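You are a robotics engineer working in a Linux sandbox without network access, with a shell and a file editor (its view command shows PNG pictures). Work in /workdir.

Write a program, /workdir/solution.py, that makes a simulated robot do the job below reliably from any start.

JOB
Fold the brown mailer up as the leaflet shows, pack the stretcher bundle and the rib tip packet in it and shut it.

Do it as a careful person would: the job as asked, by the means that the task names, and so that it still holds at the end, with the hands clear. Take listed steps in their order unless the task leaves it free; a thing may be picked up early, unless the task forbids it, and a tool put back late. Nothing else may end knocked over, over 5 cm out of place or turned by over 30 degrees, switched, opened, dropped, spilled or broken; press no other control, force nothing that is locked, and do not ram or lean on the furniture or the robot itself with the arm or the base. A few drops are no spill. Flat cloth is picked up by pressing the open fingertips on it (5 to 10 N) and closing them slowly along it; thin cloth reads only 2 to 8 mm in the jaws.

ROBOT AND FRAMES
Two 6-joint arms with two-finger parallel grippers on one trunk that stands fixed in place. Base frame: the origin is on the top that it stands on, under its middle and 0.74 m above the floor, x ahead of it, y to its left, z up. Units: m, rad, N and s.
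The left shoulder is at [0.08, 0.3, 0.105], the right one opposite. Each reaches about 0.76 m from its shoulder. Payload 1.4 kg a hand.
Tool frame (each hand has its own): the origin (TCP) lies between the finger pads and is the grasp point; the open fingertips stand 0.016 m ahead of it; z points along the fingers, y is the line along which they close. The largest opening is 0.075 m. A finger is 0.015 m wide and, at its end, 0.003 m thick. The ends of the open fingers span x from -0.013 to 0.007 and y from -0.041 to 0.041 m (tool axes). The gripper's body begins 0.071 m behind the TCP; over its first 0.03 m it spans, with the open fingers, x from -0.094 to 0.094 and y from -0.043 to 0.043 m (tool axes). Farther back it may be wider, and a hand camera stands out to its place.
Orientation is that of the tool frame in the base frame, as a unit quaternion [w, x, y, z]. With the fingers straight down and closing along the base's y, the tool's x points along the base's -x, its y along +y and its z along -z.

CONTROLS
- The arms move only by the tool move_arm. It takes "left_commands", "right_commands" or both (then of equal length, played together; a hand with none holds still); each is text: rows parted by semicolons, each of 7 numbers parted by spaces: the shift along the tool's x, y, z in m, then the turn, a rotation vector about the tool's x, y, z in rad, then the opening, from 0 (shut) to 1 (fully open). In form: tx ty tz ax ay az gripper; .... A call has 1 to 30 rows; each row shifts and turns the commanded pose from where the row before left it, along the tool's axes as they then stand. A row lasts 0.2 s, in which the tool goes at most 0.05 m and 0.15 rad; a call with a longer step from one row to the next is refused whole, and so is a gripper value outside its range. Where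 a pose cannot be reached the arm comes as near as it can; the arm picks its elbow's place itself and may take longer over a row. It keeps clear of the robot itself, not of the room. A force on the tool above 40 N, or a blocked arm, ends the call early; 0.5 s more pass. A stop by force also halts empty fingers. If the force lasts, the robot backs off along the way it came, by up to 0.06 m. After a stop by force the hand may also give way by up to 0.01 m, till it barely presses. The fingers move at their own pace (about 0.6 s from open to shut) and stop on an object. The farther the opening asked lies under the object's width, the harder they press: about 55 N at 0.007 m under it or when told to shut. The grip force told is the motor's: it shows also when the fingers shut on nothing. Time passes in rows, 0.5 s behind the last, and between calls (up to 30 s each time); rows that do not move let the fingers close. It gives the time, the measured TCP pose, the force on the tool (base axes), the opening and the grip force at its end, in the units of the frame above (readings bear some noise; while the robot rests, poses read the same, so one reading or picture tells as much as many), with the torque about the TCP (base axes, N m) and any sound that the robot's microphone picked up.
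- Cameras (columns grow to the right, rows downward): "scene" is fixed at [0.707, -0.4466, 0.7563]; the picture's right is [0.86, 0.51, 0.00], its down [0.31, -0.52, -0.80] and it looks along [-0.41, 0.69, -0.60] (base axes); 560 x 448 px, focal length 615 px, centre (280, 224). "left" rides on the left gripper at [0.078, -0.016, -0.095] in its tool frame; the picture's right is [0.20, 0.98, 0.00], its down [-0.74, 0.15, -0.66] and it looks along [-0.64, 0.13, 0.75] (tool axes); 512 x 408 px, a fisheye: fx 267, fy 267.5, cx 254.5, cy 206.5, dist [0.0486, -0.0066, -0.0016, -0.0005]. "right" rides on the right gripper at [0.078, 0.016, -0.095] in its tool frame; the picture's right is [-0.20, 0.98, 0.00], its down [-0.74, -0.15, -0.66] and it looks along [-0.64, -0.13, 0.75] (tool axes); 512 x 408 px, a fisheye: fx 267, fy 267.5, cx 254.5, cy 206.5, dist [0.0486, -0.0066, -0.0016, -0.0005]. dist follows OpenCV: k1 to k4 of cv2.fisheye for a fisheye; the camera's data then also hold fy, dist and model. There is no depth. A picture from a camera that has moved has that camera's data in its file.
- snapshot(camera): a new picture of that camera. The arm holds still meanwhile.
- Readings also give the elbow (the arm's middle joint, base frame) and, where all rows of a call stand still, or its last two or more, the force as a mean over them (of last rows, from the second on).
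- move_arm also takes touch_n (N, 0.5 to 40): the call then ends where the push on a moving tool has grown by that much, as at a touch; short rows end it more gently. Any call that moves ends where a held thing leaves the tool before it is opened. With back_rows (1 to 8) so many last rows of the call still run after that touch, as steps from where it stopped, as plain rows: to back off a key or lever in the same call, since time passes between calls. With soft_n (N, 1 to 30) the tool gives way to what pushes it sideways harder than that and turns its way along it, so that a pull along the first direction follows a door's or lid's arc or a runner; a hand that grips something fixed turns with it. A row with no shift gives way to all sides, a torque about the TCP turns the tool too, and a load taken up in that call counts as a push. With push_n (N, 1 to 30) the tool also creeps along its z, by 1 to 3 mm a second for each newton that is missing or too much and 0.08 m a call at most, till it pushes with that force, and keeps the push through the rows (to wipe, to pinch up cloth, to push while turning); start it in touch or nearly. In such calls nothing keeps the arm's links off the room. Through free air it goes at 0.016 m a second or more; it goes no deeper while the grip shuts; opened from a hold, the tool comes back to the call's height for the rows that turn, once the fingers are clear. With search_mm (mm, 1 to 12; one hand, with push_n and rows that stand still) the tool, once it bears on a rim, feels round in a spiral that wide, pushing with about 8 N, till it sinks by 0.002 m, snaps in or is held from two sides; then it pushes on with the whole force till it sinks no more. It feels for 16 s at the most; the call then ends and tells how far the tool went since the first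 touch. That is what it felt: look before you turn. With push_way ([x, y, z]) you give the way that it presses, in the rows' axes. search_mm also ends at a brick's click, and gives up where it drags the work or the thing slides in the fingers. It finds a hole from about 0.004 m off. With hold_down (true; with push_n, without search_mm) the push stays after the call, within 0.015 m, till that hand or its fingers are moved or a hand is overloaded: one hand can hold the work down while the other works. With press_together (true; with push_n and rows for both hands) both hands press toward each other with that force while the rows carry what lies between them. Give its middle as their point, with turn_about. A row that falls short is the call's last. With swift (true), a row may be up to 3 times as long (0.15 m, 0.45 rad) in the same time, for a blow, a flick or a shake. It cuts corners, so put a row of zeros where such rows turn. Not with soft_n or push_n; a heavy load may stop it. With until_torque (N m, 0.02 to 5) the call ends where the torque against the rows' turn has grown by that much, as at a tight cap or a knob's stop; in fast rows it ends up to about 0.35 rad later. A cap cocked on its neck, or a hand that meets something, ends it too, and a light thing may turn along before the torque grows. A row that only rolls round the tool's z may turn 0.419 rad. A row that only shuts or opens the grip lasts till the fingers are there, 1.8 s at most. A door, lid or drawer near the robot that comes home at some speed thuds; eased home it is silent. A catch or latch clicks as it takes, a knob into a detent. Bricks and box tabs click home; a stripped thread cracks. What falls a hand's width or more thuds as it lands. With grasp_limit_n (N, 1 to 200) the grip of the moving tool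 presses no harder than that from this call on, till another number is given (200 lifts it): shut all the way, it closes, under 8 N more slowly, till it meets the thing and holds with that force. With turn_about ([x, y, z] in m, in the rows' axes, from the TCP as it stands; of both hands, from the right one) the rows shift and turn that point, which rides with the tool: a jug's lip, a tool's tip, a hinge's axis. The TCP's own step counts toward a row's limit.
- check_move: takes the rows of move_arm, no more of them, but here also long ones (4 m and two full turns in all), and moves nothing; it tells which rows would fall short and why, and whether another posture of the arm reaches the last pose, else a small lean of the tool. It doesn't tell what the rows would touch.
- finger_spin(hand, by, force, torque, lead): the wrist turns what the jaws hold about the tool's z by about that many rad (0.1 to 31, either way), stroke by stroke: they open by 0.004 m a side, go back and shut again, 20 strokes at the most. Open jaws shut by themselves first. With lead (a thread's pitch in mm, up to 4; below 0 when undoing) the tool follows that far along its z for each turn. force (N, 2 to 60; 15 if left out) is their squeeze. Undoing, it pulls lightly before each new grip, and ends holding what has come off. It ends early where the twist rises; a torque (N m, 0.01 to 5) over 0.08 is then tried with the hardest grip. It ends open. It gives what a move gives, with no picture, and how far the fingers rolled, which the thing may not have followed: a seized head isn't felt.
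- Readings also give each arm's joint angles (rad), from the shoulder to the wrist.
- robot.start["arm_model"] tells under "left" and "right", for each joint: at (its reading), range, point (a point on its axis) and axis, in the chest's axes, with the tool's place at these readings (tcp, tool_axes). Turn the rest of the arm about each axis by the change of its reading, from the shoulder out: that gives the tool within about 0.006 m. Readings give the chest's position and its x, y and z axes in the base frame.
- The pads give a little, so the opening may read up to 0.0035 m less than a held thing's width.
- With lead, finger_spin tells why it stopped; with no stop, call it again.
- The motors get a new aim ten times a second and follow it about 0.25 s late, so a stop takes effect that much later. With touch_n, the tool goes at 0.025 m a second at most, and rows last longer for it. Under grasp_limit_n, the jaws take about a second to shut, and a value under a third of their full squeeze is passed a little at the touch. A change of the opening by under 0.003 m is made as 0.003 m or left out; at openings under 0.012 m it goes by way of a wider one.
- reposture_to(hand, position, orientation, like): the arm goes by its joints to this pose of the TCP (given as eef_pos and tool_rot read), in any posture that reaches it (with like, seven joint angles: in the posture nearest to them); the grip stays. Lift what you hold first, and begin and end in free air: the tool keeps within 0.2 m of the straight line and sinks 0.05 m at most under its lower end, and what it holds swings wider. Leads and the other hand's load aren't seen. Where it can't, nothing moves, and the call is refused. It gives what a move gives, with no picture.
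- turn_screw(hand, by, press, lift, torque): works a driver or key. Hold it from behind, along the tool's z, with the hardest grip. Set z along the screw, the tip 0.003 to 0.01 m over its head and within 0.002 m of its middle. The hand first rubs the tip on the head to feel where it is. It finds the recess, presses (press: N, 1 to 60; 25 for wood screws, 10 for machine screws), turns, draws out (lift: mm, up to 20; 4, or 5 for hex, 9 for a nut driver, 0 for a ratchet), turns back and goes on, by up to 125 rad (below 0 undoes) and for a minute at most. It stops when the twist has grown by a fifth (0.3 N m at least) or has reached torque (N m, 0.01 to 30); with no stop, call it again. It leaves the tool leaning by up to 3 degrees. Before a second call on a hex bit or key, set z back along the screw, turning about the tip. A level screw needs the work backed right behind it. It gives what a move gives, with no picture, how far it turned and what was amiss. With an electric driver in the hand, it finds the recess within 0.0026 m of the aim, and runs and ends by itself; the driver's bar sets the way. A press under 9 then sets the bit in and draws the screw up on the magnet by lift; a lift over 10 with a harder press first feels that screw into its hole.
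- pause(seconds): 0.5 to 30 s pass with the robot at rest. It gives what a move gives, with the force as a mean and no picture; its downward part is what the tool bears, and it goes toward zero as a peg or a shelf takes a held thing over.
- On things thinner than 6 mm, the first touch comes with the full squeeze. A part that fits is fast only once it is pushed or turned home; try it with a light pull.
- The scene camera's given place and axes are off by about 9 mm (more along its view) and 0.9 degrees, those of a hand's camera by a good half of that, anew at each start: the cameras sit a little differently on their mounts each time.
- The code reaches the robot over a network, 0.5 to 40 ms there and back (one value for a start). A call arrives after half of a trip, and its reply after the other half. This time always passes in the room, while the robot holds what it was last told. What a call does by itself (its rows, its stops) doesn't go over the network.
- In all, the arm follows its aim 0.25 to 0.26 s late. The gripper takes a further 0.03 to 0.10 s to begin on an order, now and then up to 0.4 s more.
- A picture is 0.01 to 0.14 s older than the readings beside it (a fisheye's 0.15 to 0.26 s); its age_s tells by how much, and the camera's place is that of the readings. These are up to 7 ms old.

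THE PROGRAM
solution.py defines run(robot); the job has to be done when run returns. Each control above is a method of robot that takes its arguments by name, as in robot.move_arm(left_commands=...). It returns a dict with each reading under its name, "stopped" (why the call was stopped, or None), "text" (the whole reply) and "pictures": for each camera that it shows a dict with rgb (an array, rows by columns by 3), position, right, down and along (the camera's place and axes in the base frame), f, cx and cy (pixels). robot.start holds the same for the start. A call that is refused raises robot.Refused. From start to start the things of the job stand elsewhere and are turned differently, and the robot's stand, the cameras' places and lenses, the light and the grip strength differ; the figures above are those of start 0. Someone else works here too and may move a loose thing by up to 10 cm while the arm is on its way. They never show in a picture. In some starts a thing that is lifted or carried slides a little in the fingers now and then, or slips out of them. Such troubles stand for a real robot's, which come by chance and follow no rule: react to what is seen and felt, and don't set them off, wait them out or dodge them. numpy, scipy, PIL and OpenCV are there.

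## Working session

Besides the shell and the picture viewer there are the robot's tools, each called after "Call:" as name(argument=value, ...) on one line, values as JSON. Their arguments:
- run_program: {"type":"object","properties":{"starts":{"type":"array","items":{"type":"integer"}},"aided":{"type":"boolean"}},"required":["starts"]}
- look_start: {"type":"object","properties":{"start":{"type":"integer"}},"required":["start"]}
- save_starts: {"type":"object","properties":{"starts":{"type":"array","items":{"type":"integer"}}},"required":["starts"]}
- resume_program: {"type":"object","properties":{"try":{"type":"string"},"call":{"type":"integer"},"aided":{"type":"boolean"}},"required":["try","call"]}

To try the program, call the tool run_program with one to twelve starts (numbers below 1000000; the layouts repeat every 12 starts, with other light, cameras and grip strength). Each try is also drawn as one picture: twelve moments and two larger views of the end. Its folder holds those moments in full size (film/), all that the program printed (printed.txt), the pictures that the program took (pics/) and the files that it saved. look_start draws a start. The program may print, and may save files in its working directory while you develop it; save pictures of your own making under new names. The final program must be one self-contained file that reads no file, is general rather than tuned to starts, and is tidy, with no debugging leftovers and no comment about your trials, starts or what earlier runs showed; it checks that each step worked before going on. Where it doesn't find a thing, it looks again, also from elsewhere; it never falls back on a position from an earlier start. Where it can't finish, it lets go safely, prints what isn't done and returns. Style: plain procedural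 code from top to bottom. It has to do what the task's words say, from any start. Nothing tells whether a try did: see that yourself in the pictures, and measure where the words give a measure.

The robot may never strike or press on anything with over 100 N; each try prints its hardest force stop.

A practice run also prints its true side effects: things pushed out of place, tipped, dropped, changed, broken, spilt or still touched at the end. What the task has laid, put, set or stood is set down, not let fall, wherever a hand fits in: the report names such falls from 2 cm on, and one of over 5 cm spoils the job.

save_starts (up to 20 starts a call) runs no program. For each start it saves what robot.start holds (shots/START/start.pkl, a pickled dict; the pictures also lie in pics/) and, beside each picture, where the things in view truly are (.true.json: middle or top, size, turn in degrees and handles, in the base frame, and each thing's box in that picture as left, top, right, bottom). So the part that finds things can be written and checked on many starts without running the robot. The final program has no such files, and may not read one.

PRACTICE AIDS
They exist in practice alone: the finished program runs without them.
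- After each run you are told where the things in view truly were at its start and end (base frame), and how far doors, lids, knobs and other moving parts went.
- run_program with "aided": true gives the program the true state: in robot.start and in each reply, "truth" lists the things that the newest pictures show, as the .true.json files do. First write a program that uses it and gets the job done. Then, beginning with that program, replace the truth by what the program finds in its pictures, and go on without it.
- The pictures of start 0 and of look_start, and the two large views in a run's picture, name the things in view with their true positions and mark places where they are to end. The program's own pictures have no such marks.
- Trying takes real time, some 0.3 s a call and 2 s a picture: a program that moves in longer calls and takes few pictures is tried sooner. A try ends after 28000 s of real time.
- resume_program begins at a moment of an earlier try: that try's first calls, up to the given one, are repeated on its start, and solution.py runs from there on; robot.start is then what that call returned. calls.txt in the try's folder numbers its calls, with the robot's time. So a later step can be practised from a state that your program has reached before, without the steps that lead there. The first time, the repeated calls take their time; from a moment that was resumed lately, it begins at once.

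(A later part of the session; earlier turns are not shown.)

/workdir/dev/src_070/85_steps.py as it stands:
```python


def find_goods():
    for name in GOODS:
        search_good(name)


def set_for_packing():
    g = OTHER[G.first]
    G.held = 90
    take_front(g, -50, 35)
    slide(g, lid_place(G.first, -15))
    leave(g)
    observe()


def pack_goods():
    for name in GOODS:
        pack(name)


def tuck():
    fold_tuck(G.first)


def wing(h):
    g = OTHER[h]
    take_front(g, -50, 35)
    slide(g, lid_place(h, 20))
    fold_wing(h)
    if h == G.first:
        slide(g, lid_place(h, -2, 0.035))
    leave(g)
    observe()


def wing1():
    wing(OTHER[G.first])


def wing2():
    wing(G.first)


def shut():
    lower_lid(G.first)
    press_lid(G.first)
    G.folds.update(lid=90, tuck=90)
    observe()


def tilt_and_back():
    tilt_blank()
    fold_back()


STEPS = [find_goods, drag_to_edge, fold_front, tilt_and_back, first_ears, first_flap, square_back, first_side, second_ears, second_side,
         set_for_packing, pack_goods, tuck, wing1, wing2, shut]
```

```bash
cd /workdir; cat src/70_goods.py src/80_lid.py src/85_steps.py
```

```text
# ---------------------------------------------------------------- the goods

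# Each good's size and that of its coloured mark (m), its x in the mailer (mm), and the hand's lean as it lays it there.
Good = namedtuple('Good', 'size mark place lean')
GOODS = {'rib tip packet': Good(V(0.07, 0.045, 0.019), V(0.07, 0.018), -19, 13),
         'stretcher bundle': Good(V(0.144, 0.022, 0.018), V(0.058, 0.022), 23, -5)}
BOARD = 0.009


def spot_good(name, view, floor=BOARD):
    """A good's pose, from its mark: the packet's red stripe or the bundle's yellow band. None if it does not show."""
    size, mark = GOODS[name][:2]
    top, cell, packet = floor + size[2], 0.0015, 'packet' in name
    rgb, points = from_above(view, top, cell)
    r, g, b = np.moveaxis(rgb, -1, 0) / (rgb.sum(-1) + 30)
    shown = (r - g > 0.19) if packet else (g - b > 0.2) & (r - g > -0.02)
    shown &= (points[..., 0] < G.edge + 0.02) & (points[..., 0] > -0.08)
    shown = cv2.morphologyEx(np.uint8(shown), cv2.MORPH_CLOSE, np.ones((5, 5)))
    best = (1, None)
    for contour in cv2.findContours(shown, cv2.RETR_EXTERNAL, cv2.CHAIN_APPROX_SIMPLE)[0]:
        m = cv2.moments(cv2.convexHull(contour))
        if m['m00'] * cell ** 2 < mark.prod() / 3:
            continue
        spread, axes = np.linalg.eigh(np.array([[m['mu02'], m['mu11']], [m['mu11'], m['mu20']]]) / m['m00'])
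        middle = points[0, 0] + cell * V(m['m01'], m['m10'], 0) / m['m00']
        B = Rz(np.arctan2(axes[1, 1], axes[0, 1]))
        slant = size[2] * B.T @ (view.p - middle) / (view.p - middle)[2]
        flank = 0 if packet else slant[1]
        misfit = np.abs(cell * (np.sqrt(12 * spread[::-1]) + 1) - mark - V(0, abs(flank))).max() / 0.018
        beside = np.array([(x, s * 0.02, 0) if packet else (s * 0.05, x / 8, 0) for s in (1, -1) for x in (-0.025, 0.025)])
        near = sample(view.rgb, project(view, middle + beside[None] @ B.T))[0]
        plain = (np.ptp(near, axis=1) / (near.max(1) + 20)).reshape(2, 2).mean(1)
        if packet:
            middle = middle + np.sign(plain[1] - plain[0]) * (size[1] - mark[1]) / 2 * B[:, 1]
        if misfit < best[0] and plain.min() < 0.3:
            best = misfit, (middle - flank / 2 * B[:, 1] - size[2] / 2 * Z, B)
    return best[1]


def lookouts():
    """Hands and aims from which the whole table in front of the robot can be searched."""
    return [(h, Aim(*for_hand(h, V(x, y, 0.15), downward(heading, 5)), 1.0))
            for x, y, heading in ((0.26, -0.5, -45), (0.12, -0.53, -90), (0.27, -0.15, 140)) for h in SIDE]


def search_good(name):
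    """Find a good with the scene camera, or else with the hands' cameras."""
    G.goods[name] = spot_good(name, look('scene'))
    for h, aim in lookouts():
        if G.goods[name] is None and clearance(h, ik(h, aim.p, aim.R), 1.0, things_in_the_way()) > 0.01:
            swing(h, aim)
            G.goods[name] = spot_good(name, look(h))
            swing(h, parked(h))
    if G.goods[name] is None:
        raise Failed('the %s is nowhere to be seen' % name)


def find_goods():
    """Find the goods, and by them their board."""
    for name in GOODS:
        search_good(name)
    a, b = (pose[0] * [1, 1, 0] for pose in G.goods.values())
    along = unit(b - a)
    G.board = np.array([(*(p + side * np.cross(Z, along) + BOARD / 2 * Z), BOARD / 2)
                        for p in np.linspace(a - 0.035 * along, b + 0.086 * along, 22) for side in np.linspace(-0.05, 0.05, 9)])


def gripping(pose, pitch, along, grip=None):
    """The aim that holds a good across its width, the fingertips just above its underside."""
    c, B = pose
    R = B @ Ry(rad(180 - pitch))
    return Aim(c + B @ V(along, 0, -0.007) - R @ TIP, R, grip)


def packed_pose(name, way):
    """The pose in which a good meets the mailer's floor, its length pointing to the left (1) or right (-1)."""
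    (size, _, x, lean), (c, B) = GOODS[name], G.box
    point = V(x / 1000, -way * (0.072 - size[0] / 2) / 2, CARD + size[2] / 2 + size[1] / 2 * abs(sind(lean)))
    return c + B @ point, B @ Ry(rad(lean)) @ Rz(rad(90 * way))


def best_grip(name):
    """The hand, its hold on a good and the way round to lay it that leave the arm most room."""
    (c, B), found = G.goods[name], []
    holds = [(0, 0), (10, 0), (20, 0)] if 'packet' in name else [(0, -0.03), (5, -0.015), (12, 0), (20, 0), (20, 0.015), (25, 0.03)]
    for h, turn, hold, way in itertools.product(SIDE, (0, np.pi), holds, (1, -1)):
        aims = gripping((c, B @ Rz(turn)), *hold), gripping(packed_pose(name, way), *hold)
        spare = min(room(h, shifted(aim, height * Z)) for aim in aims for height in (0, 0.085))
        found.append((min(spare, 0.05) - abs(hold[1]) / 3 - abs(hold[0] - 12) / 3000, h, (c, B @ Rz(turn)), hold, way))
    return max(found, key=lambda f: f[0])[1:]


def hover_over(name):
    """Bring a hand over a good and look, until it is seen right below."""
    h = None
    for _ in range(6):
        before, (h, pose, hold, way) = h, best_grip(name)
        if before not in (None, h):
            swing(before, parked(before))
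        swing(h, shifted(gripping(pose, *hold, 1.0), 0.07 * Z))
        G.goods[name] = seen = spot_good(name, look(h))
        if seen is None:
            swing(h, parked(h))
            search_good(name)
        elif np.linalg.norm(seen[0] - pose[0]) < 0.012 and abs(seen[1][:, 0] @ pose[1][:, 0]) > cosd(10):
            return h, (seen[0], seen[1] @ Rz(np.pi * (seen[1][:, 0] @ pose[1][:, 0] < 0))), hold, way
    raise Failed('no hand could get over the %s' % name)


def is_held(h, name):
    return abs(width(h) - GOODS[name].size[1] + 0.001) < 0.006


def pick_up(h, name, pose, hold):
    """Feel for what the good lies on, grip it just above that and lift it."""
    aim = gripping(pose, *hold, min(1.0, GOODS[name].size[1] / 0.075 + 0.4))
    go(h, shifted(aim, 0.025 * Z), step=0.02)
    aim = shifted(aim, (G.aim[h].p - tool(h)[0]) * [1, 1, 0])
    go(h, shifted(aim, -0.009 * Z), step=0.008)
    st('down', h)
    rise = tool(h)[0][2] - aim.p[2]
    if rise < 0.008:
        go(h, shifted(aim, (rise + 0.002) * Z))
        set_grip(h, 0, grasp_limit_n=30)
    if rise >= 0.008 or not is_held(h, name):
        set_grip(h, aim.grip)
    G.carried = h, name, G.aim[h]
    go(h, shifted(G.aim[h], 0.085 * Z), step=0.02)
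    return is_held(h, name)


def lay_in(h, name, hold, way):
    """Carry a good over the mailer, lower it to the floor and let go."""
    aim = gripping(packed_pose(name, way), *hold)
    swing(h, backed(aim, 0.09), GOODS[name].size[0] / 2 + abs(hold[1]))
    if not is_held(h, name):
        return
    sight(h)
    aim = gripping(packed_pose(name, way), *hold)
    go(h, backed(aim, 0.06), step=0.015)
    aim = shifted(aim, (G.aim[h].p - tool(h)[0]) * [1, 1, 0])
    go(h, shifted(aim, -0.003 * Z), step=0.01)
    st('laid', h)
    set_grip(h, (width(h) + 0.008) / 0.075)
    go(h, backed(aim, 0.09), step=0.015)


def is_packed(name):
    (c, B), (p, R), size = G.box, G.goods[name], GOODS[name].size
    reach = np.abs(B.T @ (p - c)) + np.abs(B.T @ R) @ size / 2
    print('reach', reach.round(3), (B.T @ (p - c)).round(3))  # dbg
    return reach[0] < 0.056 and reach[1] < 0.092


def pack(name):
    set_down_at(OTHER[G.first], find_place(lid_place(G.first, -15), [(OTHER[G.first], holding(OTHER[G.first]))]))
    for _ in range(5):
        h, pose, hold, way = hover_over(name)
        dbg_good(name, h, hold, way, pose)  # dbg
        if pick_up(h, name, pose, hold):
            lay_in(h, name, hold, way)
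        G.carried = None
        set_grip(h, G.grip[h] or 0.5, grasp_limit_n=200)
        G.goods[name] = spot_good(name, look(h), CARD)
        swing(h, parked(h))
        if G.goods[name] is None:
            search_good(name)
        observe()
        if is_packed(name):
            del G.goods[name]
            return
    raise Failed('the %s could not be laid in the mailer' % name)


# ---------------------------------------------------------------- the lid

def on_lid(h, grip=None, press=0.0):
    """The aim that pinches the upright lid across its flat wing."""
    return on_box(h, (-54, -62, 116), pointing(90, 42, 180), grip, -press * Z, tip=TIP)


def by_front_finger(h, point, opening, R, push=ZERO):
    """The aim that puts the fingertip nearer to the front wall at a point (mm)."""
    return on_box(h, point, R, opening / 75, push, tip=TIP + np.sign(R[0, 1]) * opening / 2000 * Y)


def tuck_way(h):
    """One finger pushes the tuck flap over; not far, since its spring is to hold the lid shut."""
    aims = []
    for angle, opening in ((-30, 45), (0, 45), (25, 55), (50, 66), (75, 70), *((a, 70) for a in range(96, 145, 8))):
        out, ahead = V(sind(angle), 0, cosd(angle)), V(cosd(angle), 0, -sind(angle))
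        push = np.interp(angle, (0, 25, 75, 102), (0, 5, 4, 4)) * ahead
        aims.append(by_front_finger(h, V(-54, -35, 169.5) + 43 * out, opening, pointing(90, 52, 0), push))
    return aims


def tuck_angle(h, p, R):
    """How far round the tuck flap's crease the front fingertip of a tool pose is, with the lid upright."""
    c, B = G.box
    x, _, z = B.T @ (p + R @ (TIP + np.sign(B[:, 0] @ R[:, 1]) * width(h) / 2 * Y) - c) - V(-0.054, 0, 0.1695)
    print('   tuck angle %.0f r %.0f' % (deg(np.arctan2(x, z)) + 3, 1000 * np.hypot(x, z)))  # dbg
    return deg(np.arctan2(x, z)) + 3


def wing_way(h):
    """The same for a wing."""
    aims = []
    for angle, opening in ((-28, 40), (0, 40), (25, 50), (50, 60), (75, 66), (100, 62), (120, 50), (140, 35), (160, 19), (175, 0)):
        out, ahead = V(sind(angle), -cosd(angle), 0), V(cosd(angle), sind(angle), 0)
        push = 12 * spring(max(angle, 0)) * ahead * [angle < 130, 1, 1]
        aims.append(by_front_finger(h, V(-54, -89.4, 114) + 40 * out - 3 * ahead, opening, pointing(90, 42, 180), push))
    return aims


def lid_point(lid, y, reach):
    """A point on the lid's outside, `reach` mm from its hinge."""
    return V(-54, y, 64.5) + Ry(rad(lid)) @ V(-1.5, 0, reach)


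def astride(h, lid, opening, tilt, push):
    """The aim with the rear fingertip on the lid's outside and the other one beyond the tuck flap's crease."""
    R = Ry(rad(tilt)) @ pointing(90, 47, 0)
    return on_box(h, lid_point(lid, -15, 63), R, opening / 75, -push * Z, tip=TIP - np.sign(R[0, 1]) * opening / 2000 * Y)


def lid_place(h, heading, y=0.0):
    return placed(h, min(0.27, G.edge - 0.055), y, heading)


def fold_tuck(h):
    g = OTHER[h]
    work = [(g, holding(g)), (g, on_lid(g)), (g, backed(on_lid(g), 0.085)), *((h, aim) for aim in tuck_way(h)[::4])]
    set_down_at(g, find_place(lid_place(h, -15), work))
    take(g, lambda: on_lid(g, 0.45), distance=0.085)
    G.holder = g
    go(g, on_lid(g, press=8))
    st('lid held', g)
    swing(h, shifted(tuck_way(h)[0], 0.055 * Z))
    sight(h)
    way = tuck_way(h)
    go(h, way[0], step=0.02)
    follow(h, way[1:], lambda p, R: tuck_angle(h, p, R) > 114)
    go(h, *(aim._replace(force=ZERO) for aim in (way[6], way[4], way[3], way[2], backed(way[2], 0.02))), step=0.015)
    G.folds['tuck'] = 60
    swing(h, parked(h))
    leave(g, 0.085)
    expect({'tuck': 60})


def fold_wing(h):
    g = OTHER[h]
    work = [(g, holding(g)), (h, beside(h, wing_way(h)[0], 45, 5)), *((h, aim) for aim in wing_way(h)[::3])]
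    hold_at(g, find_place(lid_place(h, 20), work))
    swing(h, beside(h, wing_way(h)[0], 45, 5))
    sight(h)
    way = wing_way(h)
    go(h, way[0], step=0.02)
    st('behind', h)
    go(h, *way[1:7], step=0.01)
    st('wing', h)
    go(h, *way[7:], step=0.006)
    st('flat', h)
    go(h, *(aim._replace(force=aim.force / 4) for aim in way[-2:3:-1]), beside(h, way[4]._replace(force=ZERO), 45, 5), step=0.015)
    G.folds[h + ' wing'] = 89
    swing(h, parked(h))
    expect({h + ' wing': 89})


def on_tuck(h, lid, tuck, opening, radius=43):
    """The aim with one fingertip on the tuck flap and the other one behind the lid, against both their springs."""
    R = Ry(rad(lid + tuck))
    point = lid_point(lid, -15, 105) + 1.5 * Ry(rad(lid)) @ X + R @ V(-2, 0, radius)
    push = np.interp(tuck, (65, 115), (0, 4)) * R @ X + (lid > 5) * spring(lid) / 0.063 * Ry(rad(lid)) @ X
    return by_front_finger(h, point, opening, Ry(rad(lid - 31)) @ pointing(90, 47, 0), push)


def lid_angle(h, p, R):
    """How far round the lid's hinge the rear fingertip of a tool pose is."""
    c, B = G.box
    x, _, z = B.T @ (p + R @ (TIP - np.sign(B[:, 0] @ R[:, 1]) * width(h) / 2 * Y) - c) - V(-0.054, 0, 0.0645)
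    print('   lid angle %.0f r %.0f' % (deg(np.arctan2(x, z)) + 1.5, 1000 * np.hypot(x, z)))  # dbg
    return deg(np.arctan2(x, z)) + 1.5


def lower_lid(h):
    """Take lid and tuck flap between the fingertips, bend the flap in and bring its end down behind the front wall."""
    swing(h, shifted(on_tuck(h, G.folds['lid'], 50, 60, 47), 0.03 * Z))
    sight(h, 'tuck')
    lids = np.linspace(G.folds['lid'], np.clip(G.folds['lid'], 4, 34), 6)
    go(h, *(on_tuck(h, *step) for step in zip(lids, (50, 65, 80, 92, 104, 113), (60, 60, 60, 60, 56, 49), (47, 47, 46, 45, 44, 43))), step=0.008)
    st('arc', h)
    if not follow(h, [on_tuck(h, lid, 113, 48) for lid in (*np.arange(lids[-1] + 6, 63, 6), 64, 64, 64)], lambda p, R: lid_angle(h, p, R) > 62):
        raise Failed('the lid did not come down')


def shut_lid(h):
    g = OTHER[h]
    if G.folds['lid'] < 65:
        work = [(g, holding(g)), (h, on_tuck(h, 0, 50, 60)), (h, on_tuck(h, 64, 113, 48)), (h, astride(h, 91, 70, 0, 0))]
        set_down_at(g, find_place(lid_place(h, -2, 0.035), work))
        lower_lid(h)
    else:
        swing(h, shifted(astride(h, 60, 70, 0, 0), 0.03 * Z))
    way = [astride(h, *step) for step in ((66, 49, 29, 5), (69, 50, 20, 6), (72, 58, 10, 6), (78, 66, 0, 7), (85, 70, 0, 8), (91, 70, 0, 9), (91, 70, 0, 12))]
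    follow(h, [aim for aim in way if G.folds['lid'] < 65 or aim.grip > 0.8], lambda p, R: lid_angle(h, p, R) > 99)
    G.folds.update(lid=90, tuck=90)
    go(h, astride(h, 88, 70, 0, 0), astride(h, 70, 70, 0, 0), astride(h, 45, 70, 0, 0), shifted(astride(h, 45, 70, 0, 0), 0.02 * Z), step=0.01)
    swing(h, parked(h))
    G.reply = G.robot.pause(seconds=3)
    observe('lid')
    if G.folds['lid'] < 83:
        raise Failed('the lid does not stay shut')


# ---------------------------------------------------------------- the job

def let_go():
    """Put back what is carried, release the mailer and park both hands."""
    for h in sorted(SIDE, key=lambda h: h == G.holder):
        try:
            G.aim[h] = Aim(*tool(h))
            if G.carried and G.carried[0] == h and is_held(*G.carried[:2]):
                swing(h, shifted(G.carried[2], 0.085 * Z), 0.09)
                go(h, G.carried[2], step=0.015)
                set_grip(h, (width(h) + 0.02) / 0.075)
            if np.linalg.norm(G.aim[h].p - parked(h).p) > 0.03:
                leave(h)
            anchor(h, parked(h))
        except (Failed, G.robot.Refused) as trouble:
            print('The %s hand could not draw back: %s' % (h, trouble))
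    G.holder = G.carried = None


def find_mailer(*names):
    """Find the mailer and some of its folds with the scene camera, or else with the hands' cameras."""
    found = observe(*names)
    for (x, heading), h in itertools.product(((0.3, 100), (0.38, 120)), SIDE):
        if not found:
            swing(h, shifted(Aim(*for_hand(h, V(x, -0.3, 0.14), downward(heading, 25)), 1.0), G.box[0] * Y))
            found = locate(h, names, False)
            swing(h, parked(h))
    if not found:
        raise Failed('the mailer is nowhere to be seen')


def steps():
    """The steps in the leaflet's order: what each is for, its function and argument, and the folds that it moves."""
    h, g = G.first, OTHER[G.first]
    found = [('the front wall', fold_front, (), ['front']), ('the back wall', fold_back, (), ['back'])]
    for k in (h, g):
        found += [('the %s ears' % k, fold_ears, [k], ['back', k + ' front ear', k + ' back ear']),
                  ('the %s flap' % k, lift_flap, [k], [k + ' outer']),
                  ('the %s side wall' % k, lock_side, [k], ['back', k + ' outer'])]
    found += [('the ' + name, pack, [name], []) for name in GOODS]
    found += [('the tuck flap', fold_tuck, [h], ['tuck'])]
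    found += [('the %s wing' % k, fold_wing, [k], [k + ' wing']) for k in (g, h)]
    return found + [('the lid', shut_lid, [h], ['lid', 'tuck'])]


def attempt(what, step, arguments, names):
    for left in range(3, -1, -1):
        try:
            return step(*arguments)
        except (Failed, G.robot.Refused) as trouble:
            print('Trouble with %s: %s.' % (what, trouble))
            st('FAILED', *SIDE)
            if not left:
                raise
        let_go()
        find_mailer(*names)
```

```bash
cd /workdir; cat dev/dbg.py dev/x0.py dev/N.py dev/dry.py dev/mk
```

```text
# ---- practice wrapper (never in the final program)
import pickle, traceback
D=SimpleNamespace(shown={},n=0,truth={},log=[],shots=[])
SHORT={'front':'fw','back':'bw','lid':'l','tuck':'lt','front ear':'fe','back ear':'be','outer':'ow','top':'wt','inner':'iw','wing':'lw'}
LONG={'front':'front wall','back':'back wall','lid':'lid','tuck':'tuck flap','front ear':'front ear','back ear':'back ear','outer':'outer wall','top':'wall top','inner':'inner wall','wing':'lid wing'}
def tname(k):
    s,_,r=k.partition(' ')
    return 'brown mailer '+(OTHER[s]+' '+LONG[r] if s in SIDE else LONG.get(k,''))
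def sname(k):
    s,_,r=k.partition(' '); return s[0].upper()+SHORT[r] if s in SIDE else SHORT[k]
def note(r):
    for t in r.get('truth') or []: D.truth[t['name']]=dict(t,n=D.n)
def strip(r): return {k:v for k,v in r.items() if k not in('pictures',)}
class Spy:
    def __init__(s,r): s.r=r; s.start=r.start; s.Refused=r.Refused; note(r.start)
    def __getattr__(s,name):
        def f(**k):
            D.n+=1; r=getattr(s.r,name)(**k); note(r)
            if name=='snapshot':
                c=k['camera']; D.shots.append(dict(n=D.n,name=c,camera=r['pictures'][c],truth=dict(D.truth),state=state(),tag=getattr(D,'tag',''),obs=getattr(D,'obs',None)))
            else:
                D.log.append(dict(n=D.n,name=name,r=strip(r),command=dict(getattr(G,'command',{})),truth=dict(D.truth)))
                for kk,v in r.items():
                    if v and ('reach' in kk or kk=='stopped' or 'sound' in kk or 'heard' in kk): print('  !',D.n,kk,str(v)[:160])
            return r
        return f
def state(): return pickle.loads(pickle.dumps({k:(strip(v) if k=='reply' else {h:tuple(a) for h,a in v.items()} if k=='aim' else v) for k,v in G.__dict__.items() if k!='robot'}))
def true_box():
    m=D.truth['brown mailer']; R=Rz(rad(m['yaw']-90)); A=[];B=[]
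    for k in ('front','back','lid','tuck','left outer','right outer','left top','right top','left inner','right inner'):
        t=D.truth.get(tname(k))
        if t and t.get('n')==m.get('n'): A.append(t['axis']); B.append(PANELS[k].axis)
    if m['tilt']>0 and len(A)>1 and np.linalg.matrix_rank(np.array(B))>1: R=Rotation.align_vectors(A,B)[0].as_matrix()
    p=V(*m['centre'])-R@V(0,0,0.0015)+getattr(G,'dbg_shift',0)
    if m['centre'][2]<0.0025: p[2]=0
    return p,R
def true_folds(): return {k:D.truth[tname(k)]['now'] for k in PANELS if k!='bottom' and tname(k) in D.truth}
def use_truth(): G.box=true_box(); G.folds=true_folds()
def st(tag='',*hands):
    s='%d %s'%(D.n,tag)
    if D.truth:
        c,B=true_box(); s+=' box %d,%d,%d th %.0f'%(*(1000*c).round(),heading_of(B))+(' pitch %.0f roll %.0f'%(-deg(B[2,0]),deg(B[2,1])) if B[2,2]<0.9998 else '')+' |'
        s+=' '.join('%s=%.0f%s'%(sname(k),a,'?'*(D.truth[tname(k)].get('n',0)<D.n)) for k,a in true_folds().items() if abs(a)>1.5 and (tag.startswith('==') or tag=='FAILED' or abs(a-D.shown.get(k,0))>1.5))
        D.shown.update({k:a for k,a in true_folds().items() if abs(a-D.shown.get(k,0))>1.5})
    for h in hands:
        p,R=tool(h); c,B=G.box; a=G.aim[h]
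        s+=' | %s tip %s err %s %.0fdeg w%.1f'%(h[0],(B.T@(p+R@TIP-c)*1000).round().astype(int),(B.T@(p-a.p)*1000).round().astype(int),deg(np.linalg.norm(turn_of(R@a.R.T))),1000*width(h))
    print(s)
def chk():
    c,B=true_box(); print('   est err mm',((G.box[0]-c)*1000).round(1),'deg',deg(turn_of(G.box[1]@B.T)).round(1))
def dbg_good(name,h,hold,way,pose):
    print(name,h,hold,way,(1000*(pose[0]-D.truth[name]['centre']-G.dbg_shift)).round(1) if name in D.truth else '')
def info():
    G.dbg_shift=0
    if D.truth: chk(); G.dbg_shift=(G.box[0]-true_box()[0])*[1,1,0]
    print('edge',round(G.edge,3),G.first,[deg(G.offset[h]).round(1).tolist() for h in SIDE])
def save(tag):
    pickle.dump(dict(state(),n=D.n,truth=D.truth),open('s%d.pkl'%D.n,'wb')); st('== '+tag+' done t=%.0f'%G.reply['time_s'])
def practice(robot,first=0,last=99,resume=None,extra=[],limit=1500):
    global print
    import builtins
    out=open('log.txt','w'); troubles=[]
    def print(*a):
        builtins.print(*a,file=out,flush=True)
        if str(a[0]).startswith('Trouble'):
            troubles.append('%d %s'%(D.n,a[0][13:]))
            if G.reply['time_s']>limit or len(troubles)>getattr(D,'patience',4): raise RuntimeError('enough')
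    robot=Spy(robot); D.live=True; end='all done'
    try:
        if resume:
            s=pickle.load(open('/workdir/runs/%s.pkl'%resume,'rb')); D.n=s.pop('n'); D.truth={**s.pop('truth'),**D.truth}; G.__dict__.update(s); G.robot=robot
            G.aim={h:Aim(*a) for h,a in G.aim.items()}
        else:
            D.tag='start'; wake(robot); calibrate(); info(); find_goods(); save('start')
        for k,step in list(enumerate(steps()))[first:last]:
            D.tag=step[0]; attempt(*step); save('%d %s'%(k,step[0]))
        for step in extra: D.tag=step.__name__; step(); save(D.tag)
    except Exception as e: print(traceback.format_exc()[-500:]); st('FAILED','left','right'); end='FAILED in %s: %r'%(D.tag,e)
    finally: builtins.print(end,D.n,troubles); pickle.dump(dict(log=D.log,shots=D.shots),open('log.pkl','wb'))

_locate=locate
def locate(camera,names,tilted):
    """vision, compared with the truth"""
    D.obs=(camera,names,tilted); before=G.box
    f=_locate(camera,names,tilted); D.obs=None
    if not getattr(D,'live',False): return f
    s='   %d %s'%(D.n,camera[0].upper())+(' %d/%d m%.2f'%(f.support,f.traced,f.missing) if f else ' NOT FOUND '+' '.join('%d/%d m%.2f'%(f.support,f.traced,f.missing) for f in D.tries))
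    if f: s+=' moved %.0f'%(1000*np.linalg.norm(G.box[0]-before[0]))
    if f and D.truth:
        c,B=true_box(); F=true_folds()
        s+=' err %s %.1f '%(((G.box[0]-c)*1000).round().astype(int),deg(turn_of(G.box[1]@B.T))[2])+' '.join('%s%+.0f'%(sname(n),G.folds[n]-v) for n,v in F.items() if abs(G.folds[n]-v)>(3 if n in names else 9))
    if f and camera in SIDE: s+=' dq %s'%deg(f.offset).round(1)
    print(s); return f
def linger():
    G.reply=G.robot.pause(seconds=30); look('scene')
def run(robot): practice(robot,extra=[linger])
D.patience=2
import glob,json,pickle
for _f in sorted(glob.glob('/workdir/src/[1-8]*.py'))+['/workdir/dev/dbg.py']: exec(compile(open(_f).read(),_f,'exec'))
def load(run): return pickle.load(open('/workdir/runs/%s/log.pkl'%run,'rb'))
G.goods={}
def restore(s):
    G.__dict__.update(s['state']); G.aim={h:Aim(*a) for h,a in G.aim.items()}; D.truth=s['truth']; n=s['name']
    if n=='scene': return view_of(s['camera'],G.scene)
    (p,R),(sh,t)=tool(n),G.mount[n]; return view_of(s['camera'],(p+R@sh,R@t))
def overlay(view,box,folds,scale=1,col=(255,0,255),im=None):
    if im is None: im=cv2.resize(view.camera['rgb'],None,fx=scale,fy=scale,interpolation=cv2.INTER_CUBIC)
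    for k,(p,R) in panel_poses(box,folds).items():
        o=PANELS[k].outline; pts=np.vstack([np.linspace(a,b,12) for a,b in zip(o,np.roll(o,-1,0))])
        uv=(project(view,np.column_stack([pts,np.full(len(pts),CARD/2)])@R.T+p)+0.5)*scale-0.5
        for a,b in zip(uv[:-1],uv[1:]):
            if max(np.abs(a).max(),np.abs(b).max())<700*scale: cv2.line(im,tuple((a*16).astype(int)),tuple((b*16).astype(int)),col,1,cv2.LINE_AA,4)
    return im
def sheet(ims,cols,path='/workdir/pics/m.png',size=None):
    H,W=size or ims[0].shape[:2]; ims=[cv2.resize(i,(W,H),interpolation=cv2.INTER_AREA) for i in ims]
    ims=ims+[ims[0]*0+255]*(-len(ims)%cols); cv2.imwrite(path,np.vstack([np.hstack(ims[i:i+cols]) for i in range(0,len(ims),cols)])[...,::-1])
"""dry run of the steps on each layout: reach, arm-arm gap, gap to the goods board"""
import sys
from N import *
import N
LAY={0:(.39,.257,.204,52,(.125,.55,-177),(.268,.552,94)),1:(.295,.209,-.174,92,(.059,.146,-179),(.202,.144,92)),2:(.34,.21,.158,59,(.123,.602,104),(.154,.462,15)),
3:(.35,.202,.228,82,(.144,.534,-124),(.228,.649,147)),4:(.373,.231,.214,75,(.092,.596,126),(.172,.478,37)),5:(.308,.166,.118,87,(.071,.634,77),(.034,.496,-12)),
6:(.358,.213,.127,96,(.155,.599,43),(.048,.504,-46)),7:(.358,.179,.129,113,(.109,.504,-178),(.252,.505,93)),8:(.423,.236,.198,77,(.196,.577,160),(.329,.523,71)),
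9:(.388,.242,.159,69,(.211,.468,-124),(.296,.584,147)),10:(.345,.238,-.134,110,(.125,.153,-172),(.267,.168,99)),11:(.338,.242,.194,78,(.154,.603,115),(.21,.471,26))}
REC=[]
def play(tracks,**o):
    for aims in zip(*tracks.values()):
        for h,a in zip(tracks,aims):
            G.aim[h]=a._replace(grip=None); G.grip[h]=G.grip[h] if a.grip is None else a.grip
        REC.append((D.tag,sys._getframe(1).f_code.co_name if sys._getframe(1).f_code.co_name not in('move',) else sys._getframe(3).f_code.co_name,tuple(tracks),dict(G.aim),dict(G.grip),G.box,dict(G.folds)))
    G.heard+='click'
    return True
def swing(h,aim,load=0): play({h:[aim]})
N.play=play; N.swing=swing; N.tool=lambda h:G.aim[h][:2]; N.width=lambda h:0.075*G.grip[h]; N.observe=lambda *a,**k:None; N.look=lambda n:None; N.sight=N.check_pinch=N.search_good=N.find_mailer=lambda *a,**k:None; N.follow=lambda h,aims,*a:N.go(h,*aims); G.robot=SimpleNamespace(pause=lambda **k:None); N.drag_to_edge=lambda:setattr(G,'box',N.edge_place()); N.st=lambda *a:None; N.print=lambda *a,**k:PL.append('%s %d,%d,%d:%d'%(D.tag[4:],*a[1][:2],a[2],a[3])) if 'place' in a[0] and (a[3] or a[2]) else None; PL=[]
def board(k):
    b,p=LAY[k][4:]; B=Rz(rad(b[2])); c=V(b[0],b[1],0)-0.045*B[:,0]-V(0.01,0,0); return c,B
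def setup(k):
    e,x,y,yaw,b,p=LAY[k]; G.edge=e-0.012; G.box=(V(x-0.01,y,0),Rz(rad(yaw-90))); G.folds=dict.fromkeys(PANELS,0); G.holder=None; PL.clear(); G.first='right' if y>0 else 'left'; G.heard=''
    G.offset={h:np.zeros(6) for h in SIDE}; G.aim={h:parked(h) for h in SIDE}; G.grip={h:1.0 for h in SIDE}
    G.goods={'rib tip packet':(V(p[0]-.01,p[1],.019),Rz(rad(p[2]+90))),'stretcher bundle':(V(b[0]-.01,b[1],.018),Rz(rad(b[2])))}; find_goods()
    REC.clear()
def board_balls(k,goods):
    c,B=board(k); g=np.stack(np.meshgrid(np.linspace(-.13,.13,27),np.linspace(-.05,.05,11),0.004),-1).reshape(-1,3)
    out=[np.column_stack([c+g@B.T,np.full(len(g),.005)])]
    for n,(p,R) in goods.items():
        s=GOODS[n].size; g=np.stack(np.meshgrid(np.linspace(-s[0]/2+.005,s[0]/2-.005,14),np.linspace(-s[1]/2+.005,s[1]/2-.005,4),.004),-1).reshape(-1,3)
        out.append(np.column_stack([p+g@R.T,np.full(len(g),.005)]))
    return np.vstack(out)
def run_layout(k,steps=None,detail=False):
    setup(k); goods=dict(G.goods)
    tags=[]
    for n,step,args,_ in N.steps():
        D.tag=n; tags.append(n)
        if step is N.pack:
            name=args[0]; g=OTHER[G.first]
            set_down_at(g, find_place(lid_place(G.first, -15), [(g, holding(g))]))
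            h,pose,hold,way=best_grip(name)
            for a in (gripping(pose,*hold,.6),gripping(packed_pose(name,way),*hold)): play({h:[shifted(a,0.085*Z),a]})
            swing(h,parked(h)); del G.goods[name]; continue
        try: step(*args)
        except Failed as e: print('fail',n,e)
    out={}
    for tag,fn,hands,aims,grips,box,folds in REC:
        o=out.setdefault(tag,[(9,''),(9,''),(9,''),9]); G.box,G.folds=box,folds
        packed=tags.index(tag)>=8
        bb=board_balls(k,{} if packed else goods)
        for h in hands:
            o[0]=min(o[0],(room(h,aims[h]),h[0]+':'+fn))
            if tag[4:] not in GOODS:
                e=G.edge; G.edge=-9; o[2]=min(o[2],(clearance(h,ik(h,aims[h].p,aims[h].R),grips[h],bb),h[0]+':'+fn)); G.edge=e
        o[1]=min(o[1],(apart(aims['left'],aims['right']),fn))
        P=panel_poses(box,folds); pts=rim_in_room(P,slice(None))[0]
        if not detail or 1: o[3]=min(o[3],(cdist(pts[::3],bb[:,:3]).min()-0.0065))
    return out
if __name__=='__main__':
    for k in map(int,sys.argv[2:]):
        lim=float(sys.argv[1]); s=''
        for tag,o in run_layout(k).items():
            t=' '.join('%s %.0f(%s)'%(n,1000*v[0],v[1]) for n,v in zip(('room','apart','hand-board'),o[:3]) if 1000*v[0]<lim*(1 if n=='room' else 0.6))+(' box-board %.0f'%(1000*o[3]) if 1000*o[3]<lim*.6 else '')
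            if t: s+='\n   '+tag+': '+t
        print('layout',k,'edge',LAY[k][0],s,'\n   places:',PL)
#!/bin/bash
# practice build: src + dbg + experiment file
cd /workdir; cat src/[1-8]*.py dev/dbg.py "$@" > solution.py; python3 -m py_compile solution.py
```

```bash
cd /workdir/runs; cut -c1-230 073_start25/log.txt | head -70
```

```text
   est err mm [-5.2 -0.7  0. ] deg [0. 0. 0.]
edge 0.298 left [[0.6, 1.1, -0.5, 0.9, 1.5, -2.6], [0.4, -0.1, 0.8, 0.4, 0.5, -2.6]]
67 == start done t=141 box 204,-175,0 th 2 |
drag 0.064 41.0
70 pressed box 204,-175,0 th 2 | | l tip [  1 208   3] err [1 8 0] 2deg w0.0 | r tip [-79  31   3] err [6 1 0] 2deg w0.0
   79 S 306/331 m0.03 moved 42 err [ 0 -1  0] 0.8 
drag 0.042 22.2
82 pressed box 240,-178,0 th 20 | | l tip [  0 214   4] err [ 0 14  2] 3deg w0.0 | r tip [-74  32   4] err [11  2  1] 3deg w0.0
   91 S 316/347 m0.03 moved 33 err [0 0 0] 0.1 
drag 0.033 15.9
94 pressed box 247,-172,0 th 27 | | l tip [  2 203   4] err [2 3 1] 1deg w0.0 | r tip [-77 -78   2] err [ 8 -3 -1] 2deg w0.0
   103 S 322/352 m0.02 moved 11 err [-1  1  0] 0.7 
drag 0.011 5.3
106 pressed box 255,-152,0 th 37 | | l tip [ 84 134   3] err [ 2 14  0] 3deg w0.0 | r tip [-77 -79   2] err [ 8 -4 -1] 2deg w0.0
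   115 S 325/350 m0.02 moved 11 err [-1  0  0] -0.2 
drag 0.011 5.2
118 pressed box 255,-151,0 th 38 | | l tip [ 84 135   3] err [ 2 14  0] 3deg w0.0 | r tip [-78 -79   2] err [ 6 -4 -1] 2deg w0.0
   127 S 327/352 m0.02 moved 10 err [0 1 0] -0.1 
drag 0.01 5.1
130 pressed box 255,-151,0 th 38 | | l tip [ 84 135   3] err [ 2 14  0] 3deg w0.0 | r tip [-78 -80   2] err [ 6 -5 -1] 2deg w0.0
   139 S 326/354 m0.02 moved 10 err [0 0 0] 0.1 
drag 0.01 4.9
142 pressed box 255,-150,0 th 38 | | l tip [ 85 134   3] err [ 3 13  1] 3deg w0.0 | r tip [-77 -79   2] err [ 7 -4 -1] 2deg w0.0
   151 S 325/351 m0.02 moved 8 err [-1  0  0] -0.1 
drag 0.008 4.1
154 pressed box 257,-149,0 th 39 | | l tip [ 86 135   3] err [ 4 15  0] 3deg w0.0 | r tip [-77 -81   2] err [ 7 -6 -1] 2deg w0.0
   163 S 322/350 m0.02 moved 8 err [-1  1  0] -0.0 
Trouble with the front wall: the blank could not be brought to the edge of the table.
163 FAILED box 257,-149,0 th 39 | | l tip [406 527 115] err [ 0 -2  0] 1deg w0.0 | r tip [-249 -277  118] err [-2  0  3] 1deg w0.0
   166 S 323/351 m0.02 moved 1 err [-2  0  0] -0.0 fw-3
drag 0.009 4.0
169 pressed box 257,-149,0 th 39 | | l tip [ 84 134   3] err [ 2 13  0] 3deg w0.0 | r tip [-77 -80   2] err [ 8 -5 -1] 2deg w0.0
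   178 S 325/353 m0.02 moved 9 err [-2 -1  0] 0.1 
drag 0.009 3.9
181 pressed box 257,-148,0 th 39 | | l tip [ 85 133   3] err [ 3 12  0] 3deg w0.0 | r tip [-76 -81   2] err [ 8 -5 -1] 2deg w0.0
   190 S 323/352 m0.02 moved 8 err [-2  0  0] 0.2 
drag 0.008 3.8
193 pressed box 257,-148,0 th 39 | | l tip [ 85 133   3] err [ 3 12  1] 3deg w0.0 | r tip [-76 -81   2] err [ 8 -6 -1] 2deg w0.0
   202 S 320/352 m0.02 moved 8 err [-2  0  0] 0.2 
drag 0.008 3.8
205 pressed box 257,-148,0 th 39 | | l tip [ 85 133   3] err [ 3 12  0] 3deg w0.0 | r tip [-78 -80   2] err [ 6 -5 -1] 2deg w0.0
   214 S 321/353 m0.02 moved 8 err [-2  0  0] 0.3 
drag 0.008 3.7
217 pressed box 257,-148,0 th 39 | | l tip [ 85 132   3] err [ 3 11  0] 3deg w0.0 | r tip [-78 -81   2] err [ 7 -6 -1] 2deg w0.0
   226 S 324/354 m0.02 moved 8 err [-2  0  0] 0.3 
drag 0.008 3.7
229 pressed box 257,-148,0 th 39 | | l tip [ 84 134   3] err [ 2 13  0] 3deg w0.0 | r tip [-78 -81   2] err [ 7 -6 -1] 2deg w0.0
   238 S 322/353 m0.02 moved 8 err [-2  0  0] 0.3 
drag 0.008 3.7
241 pressed box 257,-148,0 th 39 | | l tip [ 84 133   3] err [ 2 12  0] 3deg w0.0 | r tip [-78 -81   2] err [ 7 -6 -1] 2deg w0.0
   250 S 323/354 m0.02 moved 8 err [-2  0  0] 0.3 
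drag 0.008 3.7
253 pressed box 257,-148,0 th 39 | | l tip [ 84 134   3] err [ 2 13  0] 3deg w0.0 | r tip [-78 -80   2] err [ 6 -5 -1] 2deg w0.0
   262 S 323/354 m0.02 moved 8 err [-2 -1  0] 0.4 
Trouble with the front wall: the blank could not be brought to the edge of the table.
262 FAILED box 257,-147,0 th 39 | | l tip [410 523 114] err [ 0 -2 -1] 1deg w0.0 | r tip [-250 -276  117] err [-1  1  2] 1deg w0.0
   265 S 322/352 m0.02 moved 0 err [-2 -1  0] 0.4 
drag 0.008 3.6
268 pressed box 257,-147,0 th 39 | | l tip [ 85 133   3] err [ 3 12  1] 3deg w0.0 | r tip [-75 -80   2] err [ 9 -5 -1] 2deg w0.0
   277 S 321/354 m0.02 moved 8 err [-2 -1  0] 0.4 
drag 0.008 3.6
280 pressed box 257,-147,0 th 39 | | l tip [ 85 133   3] err [ 3 13  1] 3deg w0.0 | r tip [-77 -80   2] err [ 7 -5 -1] 2deg w0.0
   289 S 321/353 m0.02 moved 8 err [-2  0  0] 0.4 
drag 0.008 3.6
292 pressed box 257,-147,0 th 39 | | l tip [ 84 133   3] err [ 2 12  0] 3deg w0.0 | r tip [-77 -80   1] err [ 8 -5 -1] 2deg w0.0
   301 S 322/353 m0.02 moved 7 err [-2  0  0] 0.4 
drag 0.007 3.6
304 pressed box 257,-147,0 th 39 | | l tip [ 85 133   3] err [ 2 12  1] 3deg w0.0 | r tip [-77 -80   2] err [ 7 -5 -1] 2deg w0.0
   313 S 320/351 m0.02 moved 8 err [-2  0  0] 0.5 
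drag 0.008 3.5
```

```bash
cd /workdir/runs; cut -c1-250 073_start28/log.txt | head -60
```

```text
   est err mm [-10.4   0.9   0. ] deg [0.  0.  0.7]
edge 0.348 right [[-0.9, 0.0, 1.0, 1.7, -0.1, 1.3], [0.5, 0.6, 0.6, 1.1, 0.3, -0.7]]
51 == start done t=106 box 221,215,0 th -15 |
drag 0.115 32.0
54 pressed box 221,215,0 th -15 | | l tip [ 7 70  3] err [ 7 -5  0] 2deg w0.0 | r tip [   1 -203    4] err [ 1 -3  1] 1deg w0.0
   63 S 234/250 m0.03 moved 23 err [-1  1  0] 0.3 
drag 0.069 19.6
66 pressed box 259,187,0 th -27 | | l tip [-76  70   3] err [ 9 -5  0] 2deg w0.0 | r tip [   2 -201    4] err [ 2 -1  1] 1deg w0.0
   75 S 244/263 m0.00 moved 14 err [0 1 0] 0.4 
drag 0.014 4.7
78 pressed box 300,151,0 th -42 | | l tip [-178  123    2] err [0 9 0] 2deg w0.0 | r tip [   3 -200    4] err [3 0 1] 1deg w0.0
   87 S 245/263 m0.01 moved 5 err [0 1 0] 1.0 
drag 0.005 1.3
   89 R 112/146 m0.01 moved 2 err [-2  2  0] 2.2  dq [-0.  -0.2 -0.2 -0.4  0.2 -0.1]
90 before pinch box 303,140,0 th -46 | | r tip [87 66  7] err [ 2 -1  5] 1deg w34.1
   place [0. 0. 0.] 0 0
93 fold box 292,133,4 th -2 pitch -4 roll 0 |fw=143 bw=4 Lfe=-11 Rfe=-11 | r tip [-29  55  28] err [12  3 10] 2deg w2.4
94 held box 291,133,0 th -2 |fw=148 Lfe=-28 Rfe=-28 | r tip [38 61 20] err [10 -6  2] 2deg w2.2
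   99 S 165/193 m0.06 moved 3 err [-1  0  0] 0.9 fw-24 Lfe+14 Rfe+14
99 == 0 the front wall done t=262 box 278,140,0 th -1 |fw=89 Lfe=-14 Rfe=-14?
  ! 100 left hand out of reach, approached as far as the arm can row 20 (row 20: joint 4 at its end (1 is at the shoulder); short by 0.008 m and 0.052 rad)
Trouble with the back wall: a move ended early: row 20 (row 20: joint 4 at its end (1 is at the shoulder); short by 0.008 m and 0.052 rad).
100 FAILED box 278,140,0 th -1 |fw=89 Lfe=-14 Rfe=-14 | l tip [102 137  93] err [0 0 0] 0deg w37.9 | r tip [ -33 -660  113] err [ 4 -1 -2] 1deg w34.3
  ! 102 left hand out of reach, approached as far as the arm can row 2 (row 2: joint 4 at its end (1 is at the shoulder); short by 0.019 m and 0.0 rad)
The left hand could not draw back: a move ended early: row 2 (row 2: joint 4 at its end (1 is at the shoulder); short by 0.019 m and 0.0 rad)
   104 S 185/228 m0.08 moved 2 err [-2 -1  0] 0.9 fw-24 Lfe+14 Rfe+14
  ! 105 left hand out of reach, approached as far as the arm can row 1 (row 1: joint 4 at its end (1 is at the shoulder); short by 0.01 m and 0.052 rad)
Trouble with the back wall: a move ended early: row 1 (row 1: joint 4 at its end (1 is at the shoulder); short by 0.01 m and 0.052 rad).
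105 FAILED box 278,140,0 th -1 |fw=89 Lfe=-14 Rfe=-14 | l tip [104 126  93] err [0 0 0] 0deg w37.9 | r tip [ -32 -658  113] err [ 3 -1 -2] 1deg w34.3
  ! 107 left hand out of reach, approached as far as the arm can row 2 (row 2: joint 4 at its end (1 is at the shoulder); short by 0.019 m and 0.0 rad)
The left hand could not draw back: a move ended early: row 2 (row 2: joint 4 at its end (1 is at the shoulder); short by 0.019 m and 0.0 rad)
   109 S 185/230 m0.07 moved 1 err [-1 -1  0] 1.0 fw-24 Lfe+14 Rfe+14
  ! 110 left hand out of reach, approached as far as the arm can row 2 (row 2: joint 4 at its end (1 is at the shoulder); short by 0.015 m and 0.087 rad)
Trouble with the back wall: a move ended early: row 2 (row 2: joint 4 at its end (1 is at the shoulder); short by 0.015 m and 0.087 rad).
step[0]; attempt(*step); save('%d %s'%(k,step[0]))
                   ~~~~~~~^^^^^^^
  File "solution.py", line 1731, in attempt
    print('Trouble with %s: %s.' % (what, trouble))
    ~~~~~^^^^^^^^^^^^^^^^^^^^^^^^^^^^^^^^^^^^^^^^^^
  File "solution.py", line 1803, in print
    if G.reply['time_s']>limit or len(troubles)>getattr(D,'patience',4): raise RuntimeError('enough')
                                                                         ^^^^^^^^^^^^^^^^^^^^^^^^^^^^
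RuntimeError: enough

110 FAILED box 278,140,0 th -1 |fw=89 Lfe=-14 Rfe=-14 | l tip [104 110  92] err [0 0 0] 0deg w37.9 | r tip [ -34 -658  114] err [ 3  0 -2] 1deg w34.3
```

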